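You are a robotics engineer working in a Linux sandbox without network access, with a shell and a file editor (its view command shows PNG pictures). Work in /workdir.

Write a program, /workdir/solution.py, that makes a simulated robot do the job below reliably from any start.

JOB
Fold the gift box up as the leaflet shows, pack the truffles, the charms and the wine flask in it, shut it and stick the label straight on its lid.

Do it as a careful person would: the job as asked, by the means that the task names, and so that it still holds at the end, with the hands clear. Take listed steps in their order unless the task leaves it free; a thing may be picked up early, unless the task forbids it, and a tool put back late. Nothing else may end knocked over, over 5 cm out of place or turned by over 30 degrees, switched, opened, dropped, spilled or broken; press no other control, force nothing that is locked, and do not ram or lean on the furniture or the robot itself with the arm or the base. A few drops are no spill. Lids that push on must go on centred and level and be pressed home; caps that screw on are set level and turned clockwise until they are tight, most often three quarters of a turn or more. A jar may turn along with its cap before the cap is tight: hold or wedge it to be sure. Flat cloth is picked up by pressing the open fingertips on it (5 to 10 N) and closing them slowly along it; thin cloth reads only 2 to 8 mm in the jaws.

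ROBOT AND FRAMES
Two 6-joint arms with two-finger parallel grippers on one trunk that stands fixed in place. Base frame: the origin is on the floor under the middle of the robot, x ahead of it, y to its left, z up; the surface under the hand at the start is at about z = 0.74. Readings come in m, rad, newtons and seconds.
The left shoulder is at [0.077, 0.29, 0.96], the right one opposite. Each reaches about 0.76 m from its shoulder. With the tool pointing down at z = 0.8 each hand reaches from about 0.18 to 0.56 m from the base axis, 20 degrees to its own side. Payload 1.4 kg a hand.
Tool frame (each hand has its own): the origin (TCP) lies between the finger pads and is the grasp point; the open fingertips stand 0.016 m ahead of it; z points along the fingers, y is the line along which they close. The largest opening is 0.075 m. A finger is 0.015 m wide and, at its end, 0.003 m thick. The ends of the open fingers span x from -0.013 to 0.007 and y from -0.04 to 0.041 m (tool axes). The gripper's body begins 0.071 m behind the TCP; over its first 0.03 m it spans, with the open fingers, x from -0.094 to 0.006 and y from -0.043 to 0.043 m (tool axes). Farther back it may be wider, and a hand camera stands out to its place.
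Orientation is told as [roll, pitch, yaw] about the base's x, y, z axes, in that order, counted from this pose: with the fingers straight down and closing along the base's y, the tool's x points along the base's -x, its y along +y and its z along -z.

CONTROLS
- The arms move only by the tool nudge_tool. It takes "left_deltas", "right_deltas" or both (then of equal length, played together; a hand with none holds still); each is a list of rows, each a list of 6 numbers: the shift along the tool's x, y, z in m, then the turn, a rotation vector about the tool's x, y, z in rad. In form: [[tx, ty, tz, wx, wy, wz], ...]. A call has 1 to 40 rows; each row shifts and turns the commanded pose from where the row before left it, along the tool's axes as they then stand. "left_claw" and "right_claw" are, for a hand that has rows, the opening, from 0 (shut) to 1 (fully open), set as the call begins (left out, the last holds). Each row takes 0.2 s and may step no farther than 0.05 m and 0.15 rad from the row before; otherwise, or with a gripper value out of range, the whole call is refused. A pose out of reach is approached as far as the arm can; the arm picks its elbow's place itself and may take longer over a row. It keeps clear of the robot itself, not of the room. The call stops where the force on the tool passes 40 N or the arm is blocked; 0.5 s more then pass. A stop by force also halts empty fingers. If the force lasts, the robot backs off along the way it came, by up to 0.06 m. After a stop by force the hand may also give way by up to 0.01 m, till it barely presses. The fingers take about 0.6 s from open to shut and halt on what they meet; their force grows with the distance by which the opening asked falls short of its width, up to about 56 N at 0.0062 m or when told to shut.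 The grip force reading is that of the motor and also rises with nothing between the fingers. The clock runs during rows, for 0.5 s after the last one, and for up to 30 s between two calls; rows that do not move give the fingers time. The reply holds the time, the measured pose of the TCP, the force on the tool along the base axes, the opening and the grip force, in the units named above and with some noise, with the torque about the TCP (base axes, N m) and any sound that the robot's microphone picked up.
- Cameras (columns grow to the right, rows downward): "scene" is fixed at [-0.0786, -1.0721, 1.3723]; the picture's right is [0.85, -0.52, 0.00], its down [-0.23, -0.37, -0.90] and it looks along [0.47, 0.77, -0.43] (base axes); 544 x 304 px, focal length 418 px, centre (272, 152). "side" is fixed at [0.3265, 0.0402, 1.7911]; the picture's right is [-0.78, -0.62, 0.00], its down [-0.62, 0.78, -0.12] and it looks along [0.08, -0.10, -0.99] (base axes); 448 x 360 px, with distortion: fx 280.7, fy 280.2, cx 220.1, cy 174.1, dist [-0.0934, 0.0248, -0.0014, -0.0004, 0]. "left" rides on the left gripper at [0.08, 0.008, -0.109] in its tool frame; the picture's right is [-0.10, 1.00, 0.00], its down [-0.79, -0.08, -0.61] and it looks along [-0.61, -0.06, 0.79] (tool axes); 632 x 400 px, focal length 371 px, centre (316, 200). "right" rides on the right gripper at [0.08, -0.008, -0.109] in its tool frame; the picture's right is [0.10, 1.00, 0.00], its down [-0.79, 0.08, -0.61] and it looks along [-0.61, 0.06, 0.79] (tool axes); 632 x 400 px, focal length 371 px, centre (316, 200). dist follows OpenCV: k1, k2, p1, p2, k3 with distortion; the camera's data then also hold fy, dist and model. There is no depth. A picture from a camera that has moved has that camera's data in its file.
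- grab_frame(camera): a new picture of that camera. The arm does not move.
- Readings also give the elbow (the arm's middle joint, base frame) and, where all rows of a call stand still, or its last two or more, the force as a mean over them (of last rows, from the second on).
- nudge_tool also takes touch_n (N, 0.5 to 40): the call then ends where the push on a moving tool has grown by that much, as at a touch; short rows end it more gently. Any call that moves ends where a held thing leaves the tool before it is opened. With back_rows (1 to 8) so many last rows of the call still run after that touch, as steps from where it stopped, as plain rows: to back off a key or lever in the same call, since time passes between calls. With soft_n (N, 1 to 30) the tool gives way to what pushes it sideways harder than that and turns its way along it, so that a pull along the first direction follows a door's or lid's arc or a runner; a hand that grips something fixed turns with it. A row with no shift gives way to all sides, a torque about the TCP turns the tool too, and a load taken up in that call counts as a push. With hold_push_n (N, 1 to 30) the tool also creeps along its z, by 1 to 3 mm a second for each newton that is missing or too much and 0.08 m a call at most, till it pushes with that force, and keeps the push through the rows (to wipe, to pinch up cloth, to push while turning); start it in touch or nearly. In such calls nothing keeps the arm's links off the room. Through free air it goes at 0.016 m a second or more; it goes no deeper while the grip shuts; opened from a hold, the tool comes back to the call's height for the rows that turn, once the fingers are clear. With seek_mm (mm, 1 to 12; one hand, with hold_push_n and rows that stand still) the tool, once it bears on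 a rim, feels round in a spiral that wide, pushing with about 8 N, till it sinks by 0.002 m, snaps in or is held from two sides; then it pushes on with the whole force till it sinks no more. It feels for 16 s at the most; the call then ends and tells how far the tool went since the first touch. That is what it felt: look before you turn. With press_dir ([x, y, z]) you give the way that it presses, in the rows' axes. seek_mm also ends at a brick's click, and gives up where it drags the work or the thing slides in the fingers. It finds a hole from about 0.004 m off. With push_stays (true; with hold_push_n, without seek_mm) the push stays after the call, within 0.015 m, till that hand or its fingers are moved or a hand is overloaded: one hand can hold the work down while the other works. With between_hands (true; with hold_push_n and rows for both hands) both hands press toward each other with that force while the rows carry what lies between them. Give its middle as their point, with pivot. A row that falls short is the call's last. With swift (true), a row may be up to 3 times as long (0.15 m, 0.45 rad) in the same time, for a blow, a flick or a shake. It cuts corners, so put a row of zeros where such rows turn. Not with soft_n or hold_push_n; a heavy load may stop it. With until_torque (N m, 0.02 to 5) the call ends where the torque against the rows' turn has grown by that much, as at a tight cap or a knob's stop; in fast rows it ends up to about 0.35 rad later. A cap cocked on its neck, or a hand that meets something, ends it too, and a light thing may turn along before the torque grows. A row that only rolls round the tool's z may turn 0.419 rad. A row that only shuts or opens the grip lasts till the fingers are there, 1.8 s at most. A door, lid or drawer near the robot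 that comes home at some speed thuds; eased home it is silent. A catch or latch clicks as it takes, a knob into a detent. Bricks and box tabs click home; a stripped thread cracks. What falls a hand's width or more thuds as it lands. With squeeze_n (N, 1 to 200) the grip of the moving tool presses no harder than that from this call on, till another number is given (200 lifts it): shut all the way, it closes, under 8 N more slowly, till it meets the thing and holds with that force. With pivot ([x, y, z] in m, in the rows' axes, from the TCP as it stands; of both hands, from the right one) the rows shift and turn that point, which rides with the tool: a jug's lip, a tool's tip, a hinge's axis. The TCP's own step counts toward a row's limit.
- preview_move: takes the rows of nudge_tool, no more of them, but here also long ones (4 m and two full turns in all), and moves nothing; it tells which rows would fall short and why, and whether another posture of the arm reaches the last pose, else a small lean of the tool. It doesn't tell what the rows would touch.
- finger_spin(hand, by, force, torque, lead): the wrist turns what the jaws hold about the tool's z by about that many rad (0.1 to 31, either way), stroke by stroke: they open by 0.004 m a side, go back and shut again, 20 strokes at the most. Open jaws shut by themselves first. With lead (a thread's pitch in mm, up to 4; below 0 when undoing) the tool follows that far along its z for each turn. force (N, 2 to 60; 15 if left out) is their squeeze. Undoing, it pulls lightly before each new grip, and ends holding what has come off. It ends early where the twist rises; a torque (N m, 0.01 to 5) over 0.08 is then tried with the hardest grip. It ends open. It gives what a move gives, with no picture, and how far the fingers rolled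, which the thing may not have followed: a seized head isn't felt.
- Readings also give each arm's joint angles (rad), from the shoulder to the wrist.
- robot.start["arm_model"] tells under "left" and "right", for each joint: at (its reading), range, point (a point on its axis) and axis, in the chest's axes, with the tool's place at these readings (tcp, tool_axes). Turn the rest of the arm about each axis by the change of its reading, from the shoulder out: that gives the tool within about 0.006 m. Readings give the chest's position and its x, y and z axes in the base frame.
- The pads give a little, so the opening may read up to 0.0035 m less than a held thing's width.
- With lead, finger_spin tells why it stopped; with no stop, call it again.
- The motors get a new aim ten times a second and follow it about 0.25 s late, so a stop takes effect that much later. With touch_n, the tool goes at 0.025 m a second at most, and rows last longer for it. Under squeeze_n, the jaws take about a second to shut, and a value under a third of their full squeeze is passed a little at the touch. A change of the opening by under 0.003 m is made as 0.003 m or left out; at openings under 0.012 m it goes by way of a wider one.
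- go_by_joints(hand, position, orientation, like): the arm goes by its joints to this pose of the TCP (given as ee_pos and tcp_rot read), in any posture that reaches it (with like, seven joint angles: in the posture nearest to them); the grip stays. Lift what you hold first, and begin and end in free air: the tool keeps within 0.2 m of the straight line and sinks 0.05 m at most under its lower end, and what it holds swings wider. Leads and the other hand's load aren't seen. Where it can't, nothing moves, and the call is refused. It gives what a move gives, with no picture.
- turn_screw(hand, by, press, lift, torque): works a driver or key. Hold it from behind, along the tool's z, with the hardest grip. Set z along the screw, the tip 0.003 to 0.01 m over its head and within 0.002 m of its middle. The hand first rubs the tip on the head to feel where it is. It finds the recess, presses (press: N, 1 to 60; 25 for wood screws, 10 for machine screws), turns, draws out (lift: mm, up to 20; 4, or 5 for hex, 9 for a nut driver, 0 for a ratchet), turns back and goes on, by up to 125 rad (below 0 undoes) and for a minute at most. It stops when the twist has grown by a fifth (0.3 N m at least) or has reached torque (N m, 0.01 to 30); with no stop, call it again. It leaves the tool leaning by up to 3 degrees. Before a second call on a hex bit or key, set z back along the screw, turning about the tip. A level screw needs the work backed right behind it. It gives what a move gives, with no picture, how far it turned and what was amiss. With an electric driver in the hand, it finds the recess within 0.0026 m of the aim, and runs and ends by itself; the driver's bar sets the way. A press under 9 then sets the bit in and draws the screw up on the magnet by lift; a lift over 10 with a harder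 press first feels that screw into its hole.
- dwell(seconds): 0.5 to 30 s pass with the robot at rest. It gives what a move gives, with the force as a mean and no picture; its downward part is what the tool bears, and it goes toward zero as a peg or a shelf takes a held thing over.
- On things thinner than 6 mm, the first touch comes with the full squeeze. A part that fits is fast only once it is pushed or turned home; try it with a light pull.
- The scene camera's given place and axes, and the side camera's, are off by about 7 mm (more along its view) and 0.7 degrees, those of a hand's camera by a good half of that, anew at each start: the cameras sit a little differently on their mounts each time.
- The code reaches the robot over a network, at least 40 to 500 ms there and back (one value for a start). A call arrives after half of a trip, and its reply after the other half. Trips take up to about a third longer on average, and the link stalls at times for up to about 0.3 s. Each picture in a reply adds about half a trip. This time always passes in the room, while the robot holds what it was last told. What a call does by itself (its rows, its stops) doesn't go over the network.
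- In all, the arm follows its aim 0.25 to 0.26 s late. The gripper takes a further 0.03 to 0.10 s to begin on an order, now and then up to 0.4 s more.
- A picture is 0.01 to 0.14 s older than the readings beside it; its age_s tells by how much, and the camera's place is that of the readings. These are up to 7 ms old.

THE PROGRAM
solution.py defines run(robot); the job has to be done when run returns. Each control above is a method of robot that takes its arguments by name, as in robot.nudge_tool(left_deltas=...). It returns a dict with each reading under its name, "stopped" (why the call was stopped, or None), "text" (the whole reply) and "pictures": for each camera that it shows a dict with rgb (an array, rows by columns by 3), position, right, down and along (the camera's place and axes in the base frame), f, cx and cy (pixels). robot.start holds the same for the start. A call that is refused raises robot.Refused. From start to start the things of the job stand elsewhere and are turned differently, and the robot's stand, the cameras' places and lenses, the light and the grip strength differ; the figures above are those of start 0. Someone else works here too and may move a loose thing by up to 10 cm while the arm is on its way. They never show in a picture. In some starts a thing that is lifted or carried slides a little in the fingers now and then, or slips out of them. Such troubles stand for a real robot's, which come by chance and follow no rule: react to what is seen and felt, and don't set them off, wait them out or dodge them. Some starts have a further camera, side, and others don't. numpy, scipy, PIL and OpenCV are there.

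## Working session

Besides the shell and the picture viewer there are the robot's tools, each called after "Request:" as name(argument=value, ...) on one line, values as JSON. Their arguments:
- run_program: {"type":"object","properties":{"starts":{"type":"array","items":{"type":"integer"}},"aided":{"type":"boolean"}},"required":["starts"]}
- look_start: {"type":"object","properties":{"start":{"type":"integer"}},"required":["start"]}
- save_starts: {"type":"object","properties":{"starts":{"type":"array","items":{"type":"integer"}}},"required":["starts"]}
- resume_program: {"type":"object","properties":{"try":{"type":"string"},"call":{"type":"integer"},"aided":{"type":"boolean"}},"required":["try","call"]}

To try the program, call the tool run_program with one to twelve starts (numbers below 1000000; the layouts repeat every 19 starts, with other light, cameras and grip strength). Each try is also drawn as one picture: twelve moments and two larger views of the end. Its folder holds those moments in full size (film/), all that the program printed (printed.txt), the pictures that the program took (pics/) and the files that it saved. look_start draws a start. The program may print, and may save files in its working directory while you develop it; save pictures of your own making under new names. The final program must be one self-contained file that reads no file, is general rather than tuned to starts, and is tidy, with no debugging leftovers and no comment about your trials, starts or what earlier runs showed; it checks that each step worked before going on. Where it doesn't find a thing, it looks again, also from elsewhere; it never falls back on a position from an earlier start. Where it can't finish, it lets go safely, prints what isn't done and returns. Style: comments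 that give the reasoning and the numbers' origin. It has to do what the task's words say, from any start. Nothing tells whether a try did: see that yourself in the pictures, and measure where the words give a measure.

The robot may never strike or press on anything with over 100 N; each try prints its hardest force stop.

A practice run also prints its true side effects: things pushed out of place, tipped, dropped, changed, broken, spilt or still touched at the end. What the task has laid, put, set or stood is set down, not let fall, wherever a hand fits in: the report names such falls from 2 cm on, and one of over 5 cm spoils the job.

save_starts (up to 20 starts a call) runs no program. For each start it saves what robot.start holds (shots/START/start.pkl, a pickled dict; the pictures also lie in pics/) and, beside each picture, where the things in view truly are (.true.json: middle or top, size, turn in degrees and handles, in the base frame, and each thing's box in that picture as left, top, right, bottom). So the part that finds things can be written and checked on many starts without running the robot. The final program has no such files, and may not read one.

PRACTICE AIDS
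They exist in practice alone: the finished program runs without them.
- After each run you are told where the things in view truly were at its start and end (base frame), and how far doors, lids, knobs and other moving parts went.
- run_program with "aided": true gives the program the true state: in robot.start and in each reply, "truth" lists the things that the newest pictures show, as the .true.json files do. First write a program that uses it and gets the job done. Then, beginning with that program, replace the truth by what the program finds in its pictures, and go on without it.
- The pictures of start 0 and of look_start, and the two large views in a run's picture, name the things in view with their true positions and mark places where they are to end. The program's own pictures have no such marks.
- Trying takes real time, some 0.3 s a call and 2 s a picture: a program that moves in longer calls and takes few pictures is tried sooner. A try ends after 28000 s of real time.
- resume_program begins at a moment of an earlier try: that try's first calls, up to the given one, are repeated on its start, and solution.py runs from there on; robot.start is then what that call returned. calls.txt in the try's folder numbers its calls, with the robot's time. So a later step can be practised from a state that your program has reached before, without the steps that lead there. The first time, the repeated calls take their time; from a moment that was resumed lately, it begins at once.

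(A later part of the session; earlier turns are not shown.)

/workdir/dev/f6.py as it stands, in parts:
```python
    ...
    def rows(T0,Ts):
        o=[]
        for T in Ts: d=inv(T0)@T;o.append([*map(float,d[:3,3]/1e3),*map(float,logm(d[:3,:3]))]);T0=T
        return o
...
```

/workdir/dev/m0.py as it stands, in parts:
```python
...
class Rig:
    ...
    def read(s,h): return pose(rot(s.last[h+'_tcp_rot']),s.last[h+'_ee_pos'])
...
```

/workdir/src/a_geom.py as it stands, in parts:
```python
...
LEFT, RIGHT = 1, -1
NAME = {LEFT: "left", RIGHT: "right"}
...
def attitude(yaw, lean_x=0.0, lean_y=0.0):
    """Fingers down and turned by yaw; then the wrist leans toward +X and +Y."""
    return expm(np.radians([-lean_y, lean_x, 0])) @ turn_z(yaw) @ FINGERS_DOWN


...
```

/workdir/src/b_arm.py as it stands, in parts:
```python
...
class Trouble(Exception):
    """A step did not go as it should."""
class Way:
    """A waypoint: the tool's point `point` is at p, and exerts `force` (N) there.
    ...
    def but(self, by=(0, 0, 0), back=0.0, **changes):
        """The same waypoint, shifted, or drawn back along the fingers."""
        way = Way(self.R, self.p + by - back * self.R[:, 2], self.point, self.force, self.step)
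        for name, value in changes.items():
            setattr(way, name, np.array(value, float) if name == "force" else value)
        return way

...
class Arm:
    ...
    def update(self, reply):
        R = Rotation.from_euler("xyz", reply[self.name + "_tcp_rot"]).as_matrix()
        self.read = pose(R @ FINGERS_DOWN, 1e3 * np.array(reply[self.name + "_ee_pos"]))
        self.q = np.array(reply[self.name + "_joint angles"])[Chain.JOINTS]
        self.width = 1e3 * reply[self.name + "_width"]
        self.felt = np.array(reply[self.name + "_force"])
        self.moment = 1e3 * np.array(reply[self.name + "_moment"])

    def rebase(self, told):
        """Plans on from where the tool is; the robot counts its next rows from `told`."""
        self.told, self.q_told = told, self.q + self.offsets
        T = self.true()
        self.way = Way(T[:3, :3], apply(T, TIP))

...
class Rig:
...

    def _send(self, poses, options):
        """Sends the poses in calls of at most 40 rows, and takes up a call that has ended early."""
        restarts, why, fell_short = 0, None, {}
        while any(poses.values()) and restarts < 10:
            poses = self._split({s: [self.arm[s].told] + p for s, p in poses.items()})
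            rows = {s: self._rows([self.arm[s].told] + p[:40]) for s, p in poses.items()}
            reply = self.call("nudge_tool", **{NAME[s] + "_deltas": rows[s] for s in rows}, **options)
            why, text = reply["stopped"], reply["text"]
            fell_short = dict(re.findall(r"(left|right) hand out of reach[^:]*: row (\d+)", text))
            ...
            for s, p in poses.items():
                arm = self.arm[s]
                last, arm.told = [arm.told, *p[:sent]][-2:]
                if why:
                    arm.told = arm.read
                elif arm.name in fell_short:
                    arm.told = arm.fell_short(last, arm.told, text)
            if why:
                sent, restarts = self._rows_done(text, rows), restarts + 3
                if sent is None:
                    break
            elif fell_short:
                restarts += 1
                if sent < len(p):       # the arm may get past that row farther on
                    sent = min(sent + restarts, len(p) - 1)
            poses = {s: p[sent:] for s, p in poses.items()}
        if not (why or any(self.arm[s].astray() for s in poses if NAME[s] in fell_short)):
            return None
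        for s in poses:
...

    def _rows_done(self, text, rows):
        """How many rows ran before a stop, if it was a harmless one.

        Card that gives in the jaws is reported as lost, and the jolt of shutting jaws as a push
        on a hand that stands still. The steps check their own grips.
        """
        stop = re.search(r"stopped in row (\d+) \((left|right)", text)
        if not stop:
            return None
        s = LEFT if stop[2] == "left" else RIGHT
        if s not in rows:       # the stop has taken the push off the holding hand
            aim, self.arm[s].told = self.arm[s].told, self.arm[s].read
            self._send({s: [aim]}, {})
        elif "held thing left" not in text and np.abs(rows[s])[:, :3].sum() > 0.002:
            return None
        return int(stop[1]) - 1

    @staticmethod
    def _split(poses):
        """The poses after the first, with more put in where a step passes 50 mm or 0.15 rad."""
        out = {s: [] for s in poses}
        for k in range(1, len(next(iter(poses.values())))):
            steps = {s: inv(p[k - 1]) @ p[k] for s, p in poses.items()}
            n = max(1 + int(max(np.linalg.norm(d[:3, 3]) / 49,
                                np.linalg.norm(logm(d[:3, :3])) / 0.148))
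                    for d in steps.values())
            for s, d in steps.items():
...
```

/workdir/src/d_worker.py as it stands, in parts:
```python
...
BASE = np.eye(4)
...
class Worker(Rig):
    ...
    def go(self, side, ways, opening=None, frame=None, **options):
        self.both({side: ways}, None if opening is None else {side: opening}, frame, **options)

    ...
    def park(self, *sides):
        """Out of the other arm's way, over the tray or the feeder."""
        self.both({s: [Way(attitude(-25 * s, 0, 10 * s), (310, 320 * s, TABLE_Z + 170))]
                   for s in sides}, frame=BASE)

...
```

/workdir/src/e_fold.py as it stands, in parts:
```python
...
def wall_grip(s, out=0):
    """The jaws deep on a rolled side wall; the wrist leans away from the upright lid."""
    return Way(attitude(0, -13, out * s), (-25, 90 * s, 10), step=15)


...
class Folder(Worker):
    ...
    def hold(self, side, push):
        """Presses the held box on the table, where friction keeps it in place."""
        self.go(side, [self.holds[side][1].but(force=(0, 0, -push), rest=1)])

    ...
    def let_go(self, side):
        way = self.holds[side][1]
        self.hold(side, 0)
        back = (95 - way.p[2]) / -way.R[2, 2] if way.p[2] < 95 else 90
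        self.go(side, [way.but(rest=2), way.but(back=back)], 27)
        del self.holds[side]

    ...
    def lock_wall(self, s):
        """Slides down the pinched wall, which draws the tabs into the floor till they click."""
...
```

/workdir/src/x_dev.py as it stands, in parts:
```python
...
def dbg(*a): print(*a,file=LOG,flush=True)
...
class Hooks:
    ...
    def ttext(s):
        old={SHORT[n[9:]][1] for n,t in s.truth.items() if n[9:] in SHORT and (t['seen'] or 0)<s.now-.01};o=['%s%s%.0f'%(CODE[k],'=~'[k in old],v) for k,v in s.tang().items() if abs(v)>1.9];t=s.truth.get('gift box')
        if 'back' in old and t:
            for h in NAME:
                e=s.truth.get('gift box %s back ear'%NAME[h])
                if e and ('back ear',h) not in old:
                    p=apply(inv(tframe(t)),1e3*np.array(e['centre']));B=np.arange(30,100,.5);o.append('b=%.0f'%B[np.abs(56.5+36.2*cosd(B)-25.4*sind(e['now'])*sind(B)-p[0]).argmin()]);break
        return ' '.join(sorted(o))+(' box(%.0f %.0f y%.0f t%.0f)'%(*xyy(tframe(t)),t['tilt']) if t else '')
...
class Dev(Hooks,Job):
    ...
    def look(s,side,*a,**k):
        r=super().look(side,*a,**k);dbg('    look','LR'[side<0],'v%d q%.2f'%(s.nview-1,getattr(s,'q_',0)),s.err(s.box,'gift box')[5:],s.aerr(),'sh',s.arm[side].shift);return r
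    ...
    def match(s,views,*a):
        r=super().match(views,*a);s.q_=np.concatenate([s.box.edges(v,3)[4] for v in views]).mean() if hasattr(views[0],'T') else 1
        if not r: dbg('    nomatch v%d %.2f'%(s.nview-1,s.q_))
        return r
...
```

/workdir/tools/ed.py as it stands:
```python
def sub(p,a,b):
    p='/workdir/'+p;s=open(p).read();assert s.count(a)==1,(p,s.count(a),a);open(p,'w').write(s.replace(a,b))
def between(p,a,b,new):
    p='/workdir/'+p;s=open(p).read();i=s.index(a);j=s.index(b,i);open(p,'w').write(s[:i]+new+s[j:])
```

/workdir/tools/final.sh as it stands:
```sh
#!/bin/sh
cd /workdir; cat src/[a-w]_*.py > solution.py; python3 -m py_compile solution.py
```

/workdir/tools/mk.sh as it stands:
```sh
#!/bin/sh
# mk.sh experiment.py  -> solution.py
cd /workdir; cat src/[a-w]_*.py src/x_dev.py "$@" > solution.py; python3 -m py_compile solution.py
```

```bash
cd /workdir && python3 - <<'E'
import glob,re,collections
K=collections.Counter();R=collections.defaultdict(list)
for f in sorted(glob.glob('runs/1[2-6][0-9]_*/dbg.txt')):
    L=open(f,errors='ignore').read().split('\n')
    for i,l in enumerate(L):
        if '!!' in l and 'stopped' in l:
            nx=next((m for m in L[i+1:] if re.match(r'\d+ c\d+ ',m)),'? ? ?')
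            K[nx.split()[2],re.sub(r'\d+','N',l[l.index('stopped'):]).replace('(the readings are from after the stop)','')[:170]]+=1
    for i,l in enumerate(L):
        if re.match(r'\d+ c\d+ lock_wall L \|',l):
            j=max([0]+[k for k in range(i) if re.match(r'\d+ c\d+ take_lid',L[k])])
            kinds=tuple(sorted({('force' if 'force on' in m else 'left' if 'held thing' in m else 'other')+m[m.index('('):][:6] for m in L[j:i] if '!!' in m and 'stopped' in m}))
            n=[m for m in L[i+1:i+6]];v=0
            for m in n:
                if 'settle off' in m: v=float(m.split()[-1]);break
                if 'look' in m: break
            R[kinds].append(v)
for k,v in sorted(K.items()): print(v,k)
for k,v in R.items(): print(k,len(v),sorted(v)[-25:])
E
```

```text
1 ('carry', 'stopped in row N (left hand): the force on the tool passed its limit at N N ; the commanded pose is now the measured one')
39 ('close_lid', 'stopped in row N (left hand): the held thing left the tool; the commanded pose is now the measured one')
1 ('flip', 'stopped in row N (right hand): the force on the tool passed its limit at N N ; the commanded pose is now the measured one')
7 ('fold_front_ear', 'stopped in row N (left hand): the force on the tool passed its limit at N N ; the commanded pose is now the measured one')
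5 ('lift_front', 'stopped in row N (left hand): the force on the tool passed its limit at N N ; the commanded pose is now the measured one')
4 ('lift_front', 'stopped in row N (right hand): the force on the tool passed its limit at N N ; the commanded pose is now the measured one')
19 ('lock_wall', 'stopped in row N (left hand): the force on the tool passed its limit at N N ; the commanded pose is now the measured one')
4 ('lock_wall', 'stopped in row N (right hand): the force on the tool passed its limit at N N ; the commanded pose is now the measured one')
1 ('pack_item', 'stopped in row N (left hand): the force on the tool passed its limit at N N ; the commanded pose is now the measured one')
3 ('pack_item', 'stopped in row N (left hand): the held thing left the tool; the commanded pose is now the measured one')
1 ('peel_label', 'stopped in row N (right hand): the force on the tool passed its limit at N N ; the commanded pose is now the measured one')
1 ('pinch_wall', 'stopped in row N (right hand): the held thing left the tool; the commanded pose is now the measured one')
1 ('put_back', 'stopped in row N (left hand): the held thing left the tool; the commanded pose is now the measured one')
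() 79 [0, 0, 0, 0, 0, 0, 0, 0, 0, 2.6, 2.6, 2.6, 2.7, 2.7, 2.8, 2.8, 2.8, 2.9, 3.0, 3.0, 3.2, 3.2, 3.7, 4.3, 4.9]
('force(left ',) 9 [18.1, 18.6, 18.7, 19.3, 20.0, 20.4, 21.0, 23.5, 24.2]
```

```bash
cd /workdir && grep -n "def close_lid" -A48 src/f_pack.py; grep -n "def shut" -A32 src/f_pack.py; grep -n "def update" -A14 src/b_arm.py; grep -n "def command" -A22 src/b_arm.py;  grep -a -A8 "held thing left" $(grep -al "held thing left" runs/164_*/dbg.txt | head -4) | cut -c1-150 | sed 's/runs.164_start//'
```

```text
347:    def close_lid(self):
348-        """One finger keeps the tuck flap in past the front wall; the other brings the lid down."""
349-
350-        def near(lid, tuck, width, push=0.0, gap=0.0, tilt=0):
351-            T, R = on_tuck(lid, tuck)[0], expm([0, np.radians(tilt), 0]) @ attitude(-90, 0, 22)
352-            return Way(R, apply(T, (281.5, 25, -0.5 - gap)), (5.5, -width / 2, 16), push * T[:3, 2], 10)
353-
354-        def far(lid, tilt, push=0.0, gap=0.0):
355-            T, R = on_tuck(lid, 0)[1], expm([0, np.radians(tilt), 0]) @ attitude(-90, 0, 22)
356-            return Way(R, apply(T, (191, 25, -0.5 - gap)), (5.5, 31, 16), (0, 0, -push), 7)
357-
358-        lid, tuck = self.box.angles["lid"], self.box.angles["tuck"]
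359-        if lid < 55:
360-            above = near(lid, tuck, 55, gap=30)
361-            self.go(LEFT, [above.but((-30, 140, 20), step=40), above.but((0, 0, 18), step=40), above,
362-                           near(lid, tuck, 55, gap=8)], 55)
363-            self.go(LEFT, [near(max(lid, l), max(tuck, t), 55, push) for l, t, push in
364-                           ((-9, 55, 1), (-3, 70, 2), (2, 85, 3), (3, 100, 3.5), (3, 112, 3.5))])
365-            self.box.angles.update(lid=max(lid, 10), tuck=60)       # where they would spring back to
366-            for turns in ((5, 15, 30, 45), (55, 62, 68)):
367-                self.go(LEFT, [near(max(lid, l), 116, 47, tilt=min(0, 31 - l))
368-                               .but(force=(-0.5, 0, -4.5), rest=2 * (l in (5, 45))) for l in turns], 47)
369-                if self.arm[LEFT].astray(13):
370-                    raise Trouble("the lid has caught on something")
371-        else:
372-            self.go(LEFT, [far(lid, -15, gap=70).but(step=40), far(lid, -15, gap=8)], 62)
373-        self.go(LEFT, [far(max(lid, l), tilt, push).but(rest=int(l == 72)) for l, tilt, push in
374-                       ((70, -15, 4), (72, 0, 5), (78, 3, 5), (84, 3, 6), (89, 3, 7), (91, 3, 10))], 62)
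375-        self.wait(2)
376-        self.go(LEFT, [far(90, 3, gap=6), far(90, 3, gap=15), far(90, 3, gap=70).but(step=20)])
377-        self.box.angles.update({"tuck": 90, ("wing", LEFT): 90, ("wing", RIGHT): 90})
378-        self.check(LEFT, "lid", 90, 85)
379-
380-    def shut(self):
381-        def work(job):
382-            job.look(RIGHT, {"lid": 3})
383-            job.attempt("folding a wing", RIGHT, job.fold_wing, RIGHT)
384-            job.take_front(RIGHT, front_grip(RIGHT, 42, 46, 48), 14)
385-            job.let_go(LEFT)
386-            job.go(LEFT, [Way(wall_grip(LEFT).R, (-62, 110, 110))])
387-            job.look(LEFT, {"lid": 3})
388-            job.attempt("folding a wing", LEFT, job.fold_wing, LEFT)
389-            job.attempt("folding the tuck flap", LEFT, job.fold_tuck)
390-            job.let_go(RIGHT)
391-            job.park(RIGHT)
392-            job.look(LEFT, {"lid": 4, "tuck": 6})
393-            job.attempt("shutting the lid", LEFT, job.close_lid)
394-
395-        def work_and_label(job):        # the shut box can't be gripped to move it again
380:    def shut(self):
381-        def work(job):
382-            job.look(RIGHT, {"lid": 3})
383-            job.attempt("folding a wing", RIGHT, job.fold_wing, RIGHT)
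384-            job.take_front(RIGHT, front_grip(RIGHT, 42, 46, 48), 14)
385-            job.let_go(LEFT)
386-            job.go(LEFT, [Way(wall_grip(LEFT).R, (-62, 110, 110))])
387-            job.look(LEFT, {"lid": 3})
388-            job.attempt("folding a wing", LEFT, job.fold_wing, LEFT)
389-            job.attempt("folding the tuck flap", LEFT, job.fold_tuck)
390-            job.let_go(RIGHT)
391-            job.park(RIGHT)
392-            job.look(LEFT, {"lid": 4, "tuck": 6})
393-            job.attempt("shutting the lid", LEFT, job.close_lid)
394-
395-        def work_and_label(job):        # the shut box can't be gripped to move it again
396-            work(job)
397-            job.go(RIGHT, [way.within(LABEL_PLACE) for way in label_ways(R)])
398-
399-        self.label.frame = self.feeder.frame @ LABEL_ON_FEEDER
400-        R = self.label_attitude(0.02)
401-        self.take_box()
402-        self.carry(LEFT, (345, 0, 8), work_and_label, 14)
403-        work(self)
404-
405-    # ------------------------------------------------------------ the label
406-
407-    def find_label(self):
408-        """Finds it on the feeder. The jaws stay as they are, in case they hold it after all."""
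409-        for k in range(4):
410-            self.aim(RIGHT, attitude(0), apply(self.feeder.frame, (-20, 0, 75)), 250 + 40 * k, None)
411-            view = self.view(RIGHT, screened=False)
412-            self.feeder.search([view, self.view(None, screened=False)], 110, 24)
92:    def update(self, reply):
93-        R = Rotation.from_euler("xyz", reply[self.name + "_tcp_rot"]).as_matrix()
94-        self.read = pose(R @ FINGERS_DOWN, 1e3 * np.array(reply[self.name + "_ee_pos"]))
95-        self.q = np.array(reply[self.name + "_joint angles"])[Chain.JOINTS]
96-        self.width = 1e3 * reply[self.name + "_width"]
97-        self.felt = np.array(reply[self.name + "_force"])
98-        self.moment = 1e3 * np.array(reply[self.name + "_moment"])
99-
100-    def rebase(self, told):
101-        """Plans on from where the tool is; the robot counts its next rows from `told`."""
102-        self.told, self.q_told = told, self.q + self.offsets
103-        T = self.true()
104-        self.way = Way(T[:3, :3], apply(T, TIP))
105-
106-    def set_errors(self, offsets, at_start):
152:    def command(self, way):
153-        bias = self.aimed(way, self.q_told) - self.q_told
154-        goal = pose(None, -self.stand - self.shift) @ way.pose()
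155-        self.q_told, _ = self.chain.inverse(goal, self.q_told, bias)
156-        return self.chain.forward(self.aimed(way, self.q_told))[0]
157-
158-    def shortfall(self, ways, frame, margin=4.0, width=OPENING):
159-        """By about how many mm the waypoints are out of reach, or too near the robot's body.
160-
161-        `margin` is the degrees that each joint is to have to spare.
162-        """
163-        q, (low, high), worst = self.chain.at, self.chain.range.T, 0.0
164-        for way in ways:
165-            way = way.within(frame)
166-            q, miss = self.chain.inverse(pose(None, -self.stand) @ way.pose(), q)
167-            both = np.array([q, self.aimed(way, q)])
168-            spare = np.degrees(np.minimum(both - low, high - both).min())
169-            hand = apply(self.chain.forward(both[1])[0], hand_points(width))
170-            near = min(clearance(hand, block) for block in BODY)
171-            worst = max(worst, miss - 0.5 + 3 * max(margin - spare, 0), 8 - near)
172-        return worst
173-
174-    def reaches(self, ways, frame, margin=4.0):
303/dbg.txt:   !! stopped in row 13 (left hand): the held thing left the tool; the commanded pose is now the measured one
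303/dbg.txt-    look L v93 q1.00  e(-1.5 -3.8 y-0.0) li+3 rt-3 ri+4 rw-4 sh [-1.2 -0.2  2.0]
303/dbg.txt-814 c367 close_lid  | B~91 F~89 L~91 T~88 lbe~90 lfe~90 li~87 lo~90 lt~92 lw~92 rbe~90 rfe~90 ri~86 ro~90 rt~93 rw~94 box(36
303/dbg.txt-SAVED s7 call 378 t=814
303/dbg.txt-    settle off 4.5
303/dbg.txt-    look R v95 q1.00  e(-1.8 -2.4 y-0.0) li+3 rt-3 ri+4 rw-4 L+4 sh [-1.0 -1.7  0.5]
303/dbg.txt-    label v98 label e(-5.2 -2.4 y-0.1) sh [ 0.2 -0.2 -1.6]
303/dbg.txt-851 c385 peel_label  | B~91 F~89 L~91 T~88 b=90 lbe=90 lfe=90 li=87 lo=90 lt=92 lw=92 rbe~90 rfe~90 ri~86 ro=90 rt=93 rw~94 
303/dbg.txt-     aimed [ 2.5  1.8 -1.0] v101 0
--
306/dbg.txt:   !! stopped in row 13 (left hand): the held thing left the tool; the commanded pose is now the measured one
306/dbg.txt-    settle off 3.6
306/dbg.txt-    look L v91 q1.00  e(3.4 1.4 y0.1) ri+4 rt-3 sh [-0.1  3.3  2.7]
306/dbg.txt-866 c357 close_lid  | B~91 F~89 L~91 T~88 lbe~90 lfe~90 li~88 lo~90 lt~92 lw~90 rbe~90 rfe~90 ri~86 ro~90 rt~93 rw~92 box(33
306/dbg.txt-SAVED s7 call 368 t=866
306/dbg.txt-    look R v93 q1.00  e(2.4 2.8 y-0.1) ri+4 rt-3 L+3 sh [-0.2 -1.0  2.0]
306/dbg.txt-    label v96 label e(-1.1 2.3 y-0.4) sh [-0.1  0.9 -2.8]
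306/dbg.txt-905 c375 peel_label  | B~91 F~89 L~91 T~88 b=90 lbe=90 lfe=90 li=88 lo=90 lt=92 lw=90 rbe~90 rfe~90 ri~86 ro=90 rt=93 rw~92 
306/dbg.txt-    settle off 2.7
--
307/dbg.txt:   !! stopped in row 6 (left hand): the held thing left the tool; the commanded pose is now the measured one
307/dbg.txt-661 c311 put_back  | B~89 F=89 b=88 lbe=90 lfe=90 li=86 lo=90 lt=93 rbe~90 rfe~90 ri~86 ro~90 rt~94 box(359 1 y27 t0)
307/dbg.txt-661 c298 pack_item wine flask  TROUBLE it isn't in the jaws | B~89 F=89 b=88 lbe=90 lfe=90 li=86 lo=90 lt=93 rbe~90 rfe~90 r
307/dbg.txt-    look L v77 q0.99  e(-1.6 0.8 y-0.4) li+4 lt-3 ri+4 rt-4 sh [-0.8  2.2 -0.9]
307/dbg.txt-    settle off 2.9
307/dbg.txt-    settle off 2.6
307/dbg.txt-    item v81 flask e(-4.6 7.5 y-0.3) [ 355.0    5.0 -153.0] [ 356.0    1.0 -154.0] [255.0 318.0 -96.0]
307/dbg.txt-      strad low [ 0.9  6.9 11.3] F [-0.7 -0.2  0.9] M [ -2.2  19.9 -10.0] lean -0
307/dbg.txt-     inbox True v83 0
--
308/dbg.txt:   !! stopped in row 6 (left hand): the held thing left the tool; the commanded pose is now the measured one
308/dbg.txt-    settle off 3.0
308/dbg.txt-    look L v101 q0.99  e(1.0 -0.3 y0.6) rt-3 ri+4 lw-6 L-4 rw-4 sh [0.1 1.5 2.6]
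308/dbg.txt-1013 c410 close_lid  | B~91 F~89 L~91 T~88 lbe~90 lfe~90 li~88 lo~90 lt~91 lw~96 rbe~90 rfe~90 ri~86 ro~90 rt~93 rw~94 box(3
308/dbg.txt-SAVED s7 call 421 t=1013
308/dbg.txt-    look R v103 q1.00  e(0.8 2.0 y0.6) rt-3 ri+4 lw-6 rw-3 sh [ 0.8 -2.2  0.6]
308/dbg.txt-    settle off 3.2
308/dbg.txt-    label v106 label e(-2.5 0.4 y0.7) sh [ 0.4 -0.1 -4.0]
308/dbg.txt-1055 c428 peel_label  | B~91 F~89 L~91 T~88 b=92 lbe=90 lfe=90 li=88 lo=90 lt=91 lw=96 rbe~90 rfe=90 ri~86 ro=90 rt=93 rw~93
```

```bash
cd /workdir && tools/py - <<'E'
from ed import *
p='src/b_arm.py'
sub(p,'''    def _send(self, poses, options):''','''    def _send(self, poses, options, regain=True):''')
sub(p,'''            if why:
                sent, restarts = self._rows_done(text, rows), restarts + 3
''','''            if why:
                # A stop sets the idle hand's aim to where it is, too, which takes its push off.
                for s in NAME.keys() - poses.keys():
                    arm = self.arm[s]
                    aim, arm.told = arm.told, arm.read
                    if regain and np.any(arm.way.force):
                        self._send({s: [aim]}, {}, regain=False)
                sent, restarts = self._rows_done(text, rows), restarts + 3
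''')
sub(p,'''    def _rows_done(self, text, rows):''','''    @staticmethod
    def _rows_done(text, rows):''')
sub(p,'''        if s not in rows:       # the stop has taken the push off the holding hand
            aim, self.arm[s].told = self.arm[s].told, self.arm[s].read
            self._send({s: [aim]}, {})
        elif "held thing left" not in text and np.abs(rows[s])[:, :3].sum() > 0.002:
''','''        if s in rows and "held thing left" not in text and np.abs(rows[s])[:, :3].sum() > 0.002:
''')
E
sed -n 214,268p src/b_arm.py; grep -n "_send\|_rows_done" src/*.py; grep -n "^class Way" -A42 src/b_arm.py
cat > dev/q2.py <<'E'


def run(robot):
    g=robot.g=Dev(robot,'166_start316/c175',180);g.watch=('lock_wall',);g.keep=False
    for a in g.arm.values(): a.update(robot.start);a.told=a.read;a.shift[0]+=6
    A=g.arm[LEFT];A.rebase(A.told);g.go(RIGHT,[g.arm[RIGHT].way],frame=BASE);A.width=18
    n=[0];go=g.go
    def g2(*a,**k):
        n[0]+=1
        if n[0]==1: return
        if n[0]==2: del g.go;raise Trouble('fake')
    g.go=g2
    g.lock_wall(LEFT)
    with contextlib.suppress(Trouble): g.go(LEFT,[wall_grip(LEFT).but((0,0,-12),force=(0,0,-30),step=4,rest=3)])
    g.hold(LEFT,8);dbg('R',g.arm[RIGHT].felt,g.ttext())
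    g.let_go(RIGHT);g.box.angles.update(back=84, front=87, lid=0)
    g.look(RIGHT,{"front": 3, "back": 3, "lid": 4});dbg(g.ttext())
E
tools/mk.sh dev/q2.py
```

```text
    def _send(self, poses, options, regain=True):
        """Sends the poses in calls of at most 40 rows, and takes up a call that has ended early."""
        restarts, why, fell_short = 0, None, {}
        while any(poses.values()) and restarts < 10:
            poses = self._split({s: [self.arm[s].told] + p for s, p in poses.items()})
            rows = {s: self._rows([self.arm[s].told] + p[:40]) for s, p in poses.items()}
            reply = self.call("nudge_tool", **{NAME[s] + "_deltas": rows[s] for s in rows}, **options)
            why, text = reply["stopped"], reply["text"]
            fell_short = dict(re.findall(r"(left|right) hand out of reach[^:]*: row (\d+)", text))
            sent = min([40, *map(int, fell_short.values())])
            for s, p in poses.items():
                arm = self.arm[s]
                last, arm.told = [arm.told, *p[:sent]][-2:]
                if why:
                    arm.told = arm.read
                elif arm.name in fell_short:
                    arm.told = arm.fell_short(last, arm.told, text)
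            if why:
                # A stop sets the idle hand's aim to where it is, too, which takes its push off.
                for s in NAME.keys() - poses.keys():
                    arm = self.arm[s]
                    aim, arm.told = arm.told, arm.read
                    if regain and np.any(arm.way.force):
                        self._send({s: [aim]}, {}, regain=False)
                sent, restarts = self._rows_done(text, rows), restarts + 3
                if sent is None:
                    break
            elif fell_short:
                restarts += 1
                if sent < len(p):       # the arm may get past that row farther on
                    sent = min(sent + restarts, len(p) - 1)
            poses = {s: p[sent:] for s, p in poses.items()}
        if not (why or any(self.arm[s].astray() for s in poses if NAME[s] in fell_short)):
            return None
        for s in poses:
            self.arm[s].rebase(self.arm[s].told)
        return why or "a pose is out of reach"

    @staticmethod
    def _rows_done(text, rows):
        """How many rows ran before a stop, if it was a harmless one.

        Card that gives in the jaws is reported as lost, and the jolt of shutting jaws as a push
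        on a hand that stands still. The steps check their own grips.
        """
        stop = re.search(r"stopped in row (\d+) \((left|right)", text)
        if not stop:
            return None
        s = LEFT if stop[2] == "left" else RIGHT
        if s in rows and "held thing left" not in text and np.abs(rows[s])[:, :3].sum() > 0.002:
            return None
        return int(stop[1]) - 1

    @staticmethod
    def _split(poses):
src/b_arm.py:212:        return self._send(poses, options)
src/b_arm.py:214:    def _send(self, poses, options, regain=True):
src/b_arm.py:237:                        self._send({s: [aim]}, {}, regain=False)
src/b_arm.py:238:                sent, restarts = self._rows_done(text, rows), restarts + 3
src/b_arm.py:253:    def _rows_done(text, rows):
40:class Way:
41-    """A waypoint: the tool's point `point` is at p, and exerts `force` (N) there.
42-
43-    `step` is the travel per row of 0.2 s on the way to it, `rest` the rows spent there.
44-    """
45-
46-    def __init__(self, R, p, point=TIP, force=(0, 0, 0), step=40.0, rest=0):
47-        self.R, self.p = R, np.array(p, float)
48-        self.point, self.force = np.array(point, float), np.array(force, float)
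49-        self.step, self.rest = step, rest
50-
51-    def pose(self):
52-        return pose(self.R, self.p - self.R @ self.point)
53-
54-    def within(self, frame):
55-        R = frame[:3, :3]
56-        return Way(R @ self.R, apply(frame, self.p), self.point, R @ self.force,
57-                   self.step, self.rest)
58-
59-    def but(self, by=(0, 0, 0), back=0.0, **changes):
60-        """The same waypoint, shifted, or drawn back along the fingers."""
61-        way = Way(self.R, self.p + by - back * self.R[:, 2], self.point, self.force, self.step)
62-        for name, value in changes.items():
63-            setattr(way, name, np.array(value, float) if name == "force" else value)
64-        return way
65-
66-    def rows_from(self, last):
67-        travel = np.linalg.norm(self.p - apply(last.pose(), self.point))
68-        turn = np.linalg.norm(logm(last.R.T @ self.R))
69-        load = np.linalg.norm(self.force - last.force)
70-        # A row may turn by 0.15 rad, and a push is built up by 8 N a row at most.
71-        return max(1, int(np.ceil(max(travel / self.step, turn / 0.125, load / 8) - 1e-6)))
72-
73-    def blend(self, last, t):
74-        start = apply(last.pose(), self.point)
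75-        return Way(last.R @ expm(t * logm(last.R.T @ self.R)), start + t * (self.p - start),
76-                   self.point, last.force + t * (self.force - last.force))
77-
78-
79-class Arm:
80-    """One arm: what it was told, what it reads and where it truly is."""
81-
82-    def __init__(self, side, reply):
```

Request:
resume_program(try="165_start316", call=180, aided=true)

```text
start 316: the program ran to its end; ended at 470 s after 18 calls; force stops 1, the hardest at 40 N; side effects: gift box left side is still touched; gift box left inner is still touched; gift box flap is still touched; picture: runs/169_start316/film.png
truly, at the start (base frame, m): gift box middle [0.28, -0.095, 0.741], turned -105.0 degrees; truffles middle [0.367, 0.269, 0.753], turned -90.0 degrees; gift box inside top [0.284, -0.096, 0.743], turned -105.0 degrees; charms middle [0.282, 0.27, 0.753], turned -90.0 degrees; wine flask middle [0.452, 0.269, 0.755], turned 0.0 degrees; label middle [0.372, -0.445, 0.815], turned -73.0 degrees; gift box left inner wall middle [0.332, 0.105, 0.741], turned to 0.0 degrees (shut 90.0, open 0.0); gift box left wall top middle [0.323, 0.068, 0.741], turned to 0.0 degrees (shut 90.0, open 0.0); gift box left outer wall middle [0.313, 0.03, 0.741], turned to -0.0 degrees (shut 90.0, open 0.0); gift box left front ear middle [0.222, 0.04, 0.741], turned to -0.0 degrees (shut 90.0, open 0.0); gift box left back ear middle [0.397, -0.006, 0.741], turned to 0.0 degrees (shut 90.0, open 0.0); gift tray middle [0.367, 0.269, 0.746], turned -90.0 degrees; gift box back wall middle [0.369, -0.118, 0.741], turned to -0.0 degrees (shut 90.0, open 0.0); gift box right outer wall middle [0.247, -0.219, 0.741], turned to -0.0 degrees (shut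 90.0, open 0.0); gift box right back ear middle [0.338, -0.229, 0.741], turned to 0.0 degrees (shut 90.0, open 0.0); gift box right wall top middle [0.237, -0.257, 0.741], turned to 0.0 degrees (shut 90.0, open 0.0)
truly, at the end (base frame, m): gift box middle [0.33, -0.001, 0.741], turned -89.0 degrees; truffles middle [0.367, 0.271, 0.753], turned -91.0 degrees; gift box inside top [0.334, -0.001, 0.743], turned -89.0 degrees; wine flask middle [0.452, 0.27, 0.755], turned -1.0 degrees; label middle [0.372, -0.445, 0.815], turned -73.0 degrees; gift box left front ear middle [0.296, 0.089, 0.777], turned to 89.6 degrees (shut 90.0, open 0.0); gift box left outer wall middle [0.329, 0.093, 0.777], turned to 90.0 degrees (shut 90.0, open 0.0); gift box left inner wall middle [0.329, 0.086, 0.778], turned to 98.3 degrees (shut 90.0, open 0.0); gift box left wall top middle [0.329, 0.089, 0.813], turned to 82.1 degrees (shut 90.0, open 0.0); gift box left back ear middle [0.362, 0.09, 0.777], turned to 89.6 degrees (shut 90.0, open 0.0); gift box front wall middle [0.272, -0.001, 0.777], turned to 87.8 degrees (shut 90.0, open 0.0); gift box right lid wing middle [0.393, -0.109, 0.867], turned to -0.6 degrees (shut 90.0, open 0.0); gift box back wall middle [0.388, 0.0, 0.777], turned to 86.9 degrees (shut 90.0, open 0.0); gift box right front ear middle [0.27, -0.116, 0.775], turned to -7.5 degrees (shut 90.0, open 0.0); gift box left lid wing middle [0.391, 0.108, 0.867], turned to 0.3 degrees (shut 90.0, open 0.0); gift box right back ear middle [0.389, -0.115, 0.776], turned to 0.6 degrees (shut 90.0, open 0.0)
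truly, parts that move: gift box left inner wall turns from 90 (shut) to 0 (open) degrees: 0 at the start, 0 to 111.4 on the way, 98.3 at the end; gift box left wall top turns from 90 (shut) to 0 (open) degrees: 0 at the start, 0 to 82.1 on the way, 82.1 at the end; gift box left outer wall turns from 90 (shut) to 0 (open) degrees: -0 at the start, -0 to 90.3 on the way, 90 at the end; gift box left front ear turns from 90 (shut) to 0 (open) degrees: -0 at the start, -0 to 89.9 on the way, 89.6 at the end; gift box left back ear turns from 90 (shut) to 0 (open) degrees: 0 at the start, 0 to 89.6 on the way, 89.6 at the end; gift box back wall turns from 90 (shut) to 0 (open) degrees: -0 at the start, -0 to 86.9 on the way, 86.9 at the end; gift box right outer wall turns from 90 (shut) to 0 (open) degrees: -0 at the start, -0 to -0 on the way, -0 at the end; gift box right back ear turns from 90 (shut) to 0 (open) degrees: 0 at the start, 0 to 0.6 on the way, 0.6 at the end
```

```bash
cd /workdir && cat runs/169_start316/dbg.txt | cut -c1-200
```

```text
      c181 R [ 56 -62 166]>[ 60 -64 163] F[ 0  2 12] w2 | B=86 F=86 L=3 lbe~90 lfe=90 li=111 lo=90 lt=69 rfe~-6 box(330 0 y0 t0)
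      c182 L [-25  88  10]>[-25  91  10] F[-2  3  4] w8 | B=86 F=86 L=4 lbe~90 lfe=90 li=109 lo=90 lt=71 rfe~-6 box(330 0 y0 t0)
      c183 L [-25  90  38]>[-25  88  37] F[ 1  0 -1] w20 | B=85 F=86 L=4 lbe~90 lfe=90 li=109 lo=90 lt=69 rfe~-6 box(330 0 y0 t0)
      c184 L [-25  90  38]>[-27  89  37] F[-1  2  0] w12 | B=85 F=86 L=4 lbe~90 lfe=90 li=106 lo=90 lt=69 rfe~-6 box(329 -1 y1 t0)
      c185 L [-25  90  34]>[-28  92  29] F[ 0  0 13] w9 | B=85 F=86 L=4 lbe~90 lfe=90 li=110 lo=90 lt=70 rfe~-6 box(329 -1 y1 t0)
   !! heard: click, click
      c186 L [-25  90  25]>[-28  92  23] F[ 0  1 25] w9 | B=85 F=87 L=4 lbe~90 lfe=90 li=99 lo=90 lt=81 rfe~-6 box(329 -1 y1 t0)
      c187 L [-25  90  23]>[-27  91  25] F[1 0 5] w9 | B=86 F=88 L=3 lbe~90 lfe=90 li=99 lo=90 lt=81 rfe~-6 box(329 -1 y1 t0)
      c188 L [-25  90  10]>[-24  86  12] F[0 0 2] w22 | B=87 F=88 L=3 lbe~90 lfe=90 li=98 lo=90 lt=81 rfe~-6 box(330 0 y0 t1)
      c189 L [-25  90  10]>[-26  91  11] F[-2  1  2] w8 | B=87 F=88 L=2 lbe~90 lfe=90 li=98 lo=90 lt=82 rfe~-6 box(330 -1 y1 t1)
456 c181 lock_wall L | B=87 F=88 L=2 lbe~90 lfe=90 li=98 lo=90 lt=82 rfe~-6 box(330 -1 y1 t1)
   !! left hand : row 3 (row 3: the arm would meet the robot's body; short by 0.008 m and 0.017 rad)
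   !! left hand : row 1 (row 1: the arm would meet the robot's body; short by 0.016 m and 0.035 rad)
   !! left hand : row 1 (row 1: the arm would meet the robot's body; short by 0.016 m and 0.035 rad)
      c192 L [-29  94   5]>[-29  94   5] F[-1  1 30] w8 | B=87 F=88 lbe~90 lfe=90 li=98 lo=90 lt=82 rfe~-6 box(330 -1 y1 t0)
      c193 L [-25  90  10]>[-26  92   9] F[-5  4 11] w8 | B=87 F=88 lbe~90 lfe=90 li=98 lo=90 lt=82 rfe~-6 box(330 -1 y1 t0)
R [ 1.2  0.9 12.8] B=87 F=88 lbe~90 lfe=90 li=98 lo=90 lt=82 rfe~-6 box(330 -1 y1 t0)
      c194 R [ 56 -62 166]>[ 60 -62 166] F[-1  0  1] w2 | B=87 F=88 lbe~90 lfe=90 li=98 lo=90 lt=82 rfe~-6 box(330 -1 y1 t0)
      c195 R [  58 -133  222]>[  58 -133  218] F[-2  0 -1] w27 | B=87 F=88 lbe~90 lfe=90 li=98 lo=90 lt=82 rfe~-6 box(330 -1 y1 t0)
      c196 R [ -30 -150  145]>[ -31 -151  144] F[1 0 0] w75 | B=87 F=88 lbe~90 lfe=90 li=98 lo=90 lt=82 rfe=-8 box(330 -1 y1 t0)
    look R v46 q0.96  e(-0.7 -1.2 y-0.7) li-8 lt+8 sh [-1.9 -1.0 -0.6]
B~87 F~88 lbe~90 lfe~90 li~98 lo~90 lt~82 rfe~-8 box(330 -1 y1 t0)
```

```bash
cd /workdir && python3 - <<'E'
p='dev/q2.py';t=open(p).read()
a=t.index('    with contextlib.suppress(Trouble): g.go(LEFT,[wall_grip');b=t.index('    g.let_go(RIGHT)')
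t=t[:a]+'''    g.let_go(LEFT);W=Way(attitude(0,0,10),(0,150,60))
    g.go(LEFT,[W.but((0,0,50)),W,W.but((0,0,-52),step=12)],0)
    with contextlib.suppress(Trouble): g.go(LEFT,[W.but((0,0,-62),force=(0,0,-50),step=3,rest=3)])
    dbg('R',g.arm[RIGHT].felt,g.ttext());g.go(LEFT,[W]);g.park(LEFT)
'''+t[b:]
open(p,'w').write(t)
E
tools/mk.sh dev/q2.py
```

```text
(no output)
```

Request:
resume_program(try="165_start316", call=180, aided=true)

```text
start 316: the program ran to its end; ended at 477 s after 21 calls; force stops 2, the hardest at 53 N; side effects: none; picture: runs/170_start316/film.png
truly, at the start (base frame, m): gift box middle [0.28, -0.095, 0.741], turned -105.0 degrees; truffles middle [0.367, 0.269, 0.753], turned -90.0 degrees; gift box inside top [0.284, -0.096, 0.743], turned -105.0 degrees; charms middle [0.282, 0.27, 0.753], turned -90.0 degrees; wine flask middle [0.452, 0.269, 0.755], turned 0.0 degrees; label middle [0.372, -0.445, 0.815], turned -73.0 degrees; gift box left inner wall middle [0.332, 0.105, 0.741], turned to 0.0 degrees (shut 90.0, open 0.0); gift box left wall top middle [0.323, 0.068, 0.741], turned to 0.0 degrees (shut 90.0, open 0.0); gift box left outer wall middle [0.313, 0.03, 0.741], turned to -0.0 degrees (shut 90.0, open 0.0); gift box left front ear middle [0.222, 0.04, 0.741], turned to -0.0 degrees (shut 90.0, open 0.0); gift box left back ear middle [0.397, -0.006, 0.741], turned to 0.0 degrees (shut 90.0, open 0.0); gift tray middle [0.367, 0.269, 0.746], turned -90.0 degrees; gift box back wall middle [0.369, -0.118, 0.741], turned to -0.0 degrees (shut 90.0, open 0.0); gift box right outer wall middle [0.247, -0.219, 0.741], turned to -0.0 degrees (shut 90.0, open 0.0); gift box right back ear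 middle [0.338, -0.229, 0.741], turned to 0.0 degrees (shut 90.0, open 0.0); gift box right wall top middle [0.237, -0.257, 0.741], turned to 0.0 degrees (shut 90.0, open 0.0)
truly, at the end (base frame, m): gift box middle [0.299, -0.004, 0.741], turned -87.0 degrees; truffles middle [0.367, 0.271, 0.753], turned -91.0 degrees; gift box inside top [0.303, -0.004, 0.743], turned -87.0 degrees; charms middle [0.282, 0.272, 0.753], turned -91.0 degrees; wine flask middle [0.452, 0.27, 0.755], turned -1.0 degrees; label middle [0.372, -0.445, 0.815], turned -73.0 degrees; gift box right lid wing middle [0.344, -0.11, 0.864], turned to -1.2 degrees (shut 90.0, open 0.0); gift box right back ear middle [0.362, -0.116, 0.776], turned to 0.6 degrees (shut 90.0, open 0.0); gift box right front ear middle [0.244, -0.122, 0.775], turned to -7.5 degrees (shut 90.0, open 0.0); gift box right wall top middle [0.307, -0.171, 0.742], turned to 0.4 degrees (shut 90.0, open 0.0); gift box right outer wall middle [0.305, -0.133, 0.741], turned to -0.0 degrees (shut 90.0, open 0.0); gift box tuck flap middle [0.308, -0.003, 0.945], turned to 0.2 degrees (shut 90.0, open 0.0); gift box right inner wall middle [0.309, -0.21, 0.742], turned to 0.3 degrees (shut 90.0, open 0.0); gift box lid middle [0.339, -0.002, 0.864], turned to 22.2 degrees (shut 90.0, open 0.0); gift tray middle [0.367, 0.271, 0.746], turned -91.0 degrees; gift box front wall middle [0.242, -0.007, 0.777], turned to 88.0 degrees (shut 90.0, open 0.0)
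truly, parts that move: gift box left inner wall turns from 90 (shut) to 0 (open) degrees: 0 at the start, 0 to 111.4 on the way, 98.1 at the end; gift box left wall top turns from 90 (shut) to 0 (open) degrees: 0 at the start, 0 to 81.5 on the way, 81.3 at the end; gift box left outer wall turns from 90 (shut) to 0 (open) degrees: -0 at the start, -0 to 90.2 on the way, 89.7 at the end; gift box left front ear turns from 90 (shut) to 0 (open) degrees: -0 at the start, -0 to 89.7 on the way, 89.5 at the end; gift box left back ear turns from 90 (shut) to 0 (open) degrees: 0 at the start, 0 to 0 on the way, 0 at the end; gift box back wall turns from 90 (shut) to 0 (open) degrees: -0 at the start, -0 to 88.3 on the way, 88.3 at the end; gift box right outer wall turns from 90 (shut) to 0 (open) degrees: -0 at the start, -0.3 to -0 on the way, -0 at the end; gift box right back ear turns from 90 (shut) to 0 (open) degrees: 0 at the start, 0 to 0.6 on the way, 0.6 at the end
```

```bash
cd /workdir && sed -n '/lock_wall/,$p' runs/170_start316/dbg.txt | cut -c1-150
```

```text
455 c181 lock_wall L | B=87 F=88 L=2 lbe~90 lfe=90 li=99 lo=90 lt=82 rfe~-6 box(330 -1 y1 t1)
      c190 L [-25  90  10]>[-25  91  10] F[-1  1  1] w8 | B=87 F=88 L=2 lbe~90 lfe=90 li=99 lo=90 lt=82 rfe~-6 box(330 -1 y1 t1)
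      c191 L [-45  90  95]>[-44  87  94] F[ 2 -2 -1] w27 | B=87 F=88 L=2 lbe~90 lfe=90 li=98 lo=90 lt=81 rfe~-6 box(330 -1 y1 t1)
      c192 L [  0 150   8]>[  3 141   8] F[0 0 3] w0 | B~87 F=88 L=52 b=82 lbe~90 lfe=90 li=98 lo=90 lt=81 rfe=-8 box(291 -24 y-2 t54)
   !! stopped in row 7 (left hand): the force on the tool passed its limit at 53 N (the readings are from after the stop); the commanded pose is now t
      c194 L [  3 143   1]>[  3 143   1] F[ 0  2 15] w0 | B~87 F~88 L=48 b=81 lbe~90 lfe=90 li=98 lo=90 lt=81 rfe=-8 box(287 -23 y-1 t51)
R [ 2.3 -3.1  2.8] B~87 F~88 L=48 b=81 lbe~90 lfe=90 li=98 lo=90 lt=81 rfe=-8 box(287 -23 y-1 t51)
      c195 L [  0 150  60]>[ -2 156  53] F[ 3 -1 -2] w0 | B~87 F=88 L=49 b=79 lbe~90 lfe=90 li=98 lo=90 lt=81 rfe=-8 box(288 -22 y-1 t51)
      c196 L [-21 325 170]>[-21 327 168] F[-3 -2 -1] w0 | B=88 F=88 L=48 lbe~90 lfe~90 li~98 lo~90 lt=81 rfe=-8 box(287 -22 y-1 t51)
      c197 R [ 56 -62 166]>[ 55 -64 162] F[2 0 0] w2 | B=88 F=88 L=20 lbe~90 lfe~90 li~98 lo~90 lt=81 rfe=-8 box(304 -2 y1 t20)
      c198 R [  58 -133  222]>[  58 -131  221] F[-2  0 -1] w27 | B=88 F~88 L=22 lbe~90 lfe~90 li~98 lo~90 lt~81 rfe=-8 box(299 -4 y3 t0)
      c199 R [ -30 -150  145]>[ -30 -151  144] F[0 0 1] w75 | B=88 F=88 L=22 lbe~90 lfe~90 li~98 lo~90 lt~81 rfe=-8 box(299 -4 y3 t0)
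    look R v46 q0.88  e(1.0 -1.0 y-0.4) li-8 lt+9 L-18 sh [-0.3  0.1 -0.2]
B=88 F~88 L~22 lbe~90 lfe~90 li~98 lo~90 lt~81 rfe~-8 box(299 -4 y3 t0)
```

```bash
cd /workdir && tools/final.sh && cp solution.py old/final_v4.py && diff old/final_v3.py solution.py; awk 'length>104' solution.py | wc -l
```

```text
431c431
<     def _send(self, poses, options):
---
>     def _send(self, poses, options, regain=True):
448a449,454
>                 # A stop sets the idle hand's aim to where it is, too, which takes its push off.
>                 for s in NAME.keys() - poses.keys():
>                     arm = self.arm[s]
>                     aim, arm.told = arm.told, arm.read
>                     if regain and np.any(arm.way.force):
>                         self._send({s: [aim]}, {}, regain=False)
463c469,470
<     def _rows_done(self, text, rows):
---
>     @staticmethod
>     def _rows_done(text, rows):
473,476c480
<         if s not in rows:       # the stop has taken the push off the holding hand
<             aim, self.arm[s].told = self.arm[s].told, self.arm[s].read
<             self._send({s: [aim]}, {})
<         elif "held thing left" not in text and np.abs(rows[s])[:, :3].sum() > 0.002:
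---
>         if s in rows and "held thing left" not in text and np.abs(rows[s])[:, :3].sum() > 0.002:
1309a1314,1319
>     def insist(self, side, ways, opening=None, **options):
>         """A move against card that may jam for a moment and stop the arm; it is then taken up again."""
>         with contextlib.suppress(Trouble):
>             return self.go(side, ways, opening, **options)
>         self.go(side, ways[-1:], opening, **options)
> 
1693,1694c1703,1704
<             self.go(s, [wall_grip(s, out).but((0, s * (5 - width / 2), 28), rest=1)], width)
<         self.go(s, [grip.but((0, -2 * s, 0), rest=3)], 0)
---
>             self.insist(s, [wall_grip(s, out).but((0, s * (5 - width / 2), 28), rest=1)], width)
>         self.insist(s, [grip.but((0, -2 * s, 0), rest=3)], 0)
1710,1711c1720,1722
<                 self.go(s, [wall_grip(s, 1).but((0, -2 * s, 0), rest=5)], 0, squeeze_n=200)
<                 self.go(s, [grip.but(rest=2), high.but(step=10)], 20)
---
>                 with contextlib.suppress(Trouble):      # the click will tell whether it has worked
>                     self.insist(s, [wall_grip(s, 1).but((0, -2 * s, 0), rest=5)], 0, squeeze_n=200)
>                 self.insist(s, [grip.but(rest=2), high.but(step=10)], 20)
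1715c1726
<             self.go(s, [high.but(rest=4)], 0, squeeze_n=squeeze)
---
>             self.insist(s, [high.but(rest=4)], 0, squeeze_n=squeeze)
1722c1733
<             self.go(s, [grip.but((0, 0, z - 10))])
---
>             self.insist(s, [grip.but((0, 0, z - 10))])
1727,1728c1738,1739
<         self.go(s, [grip.but((0, 0, z - 10), rest=2), grip.but(step=10)], 22, squeeze_n=200)
<         self.go(s, [grip.but(rest=3)], 0)
---
>         self.insist(s, [grip.but((0, 0, z - 10), rest=2), grip.but(step=10)], 22, squeeze_n=200)
>         self.insist(s, [grip.but(rest=3)], 0)
1736c1747,1748
<         self.go(s, [across.but((0, 0, -3), force=(0, 0, -18), rest=3)])
---
>         with contextlib.suppress(Trouble):      # a stop by force has pressed it all the same
>             self.go(s, [across.but((0, 0, -3), force=(0, 0, -18), rest=3)])
0
```

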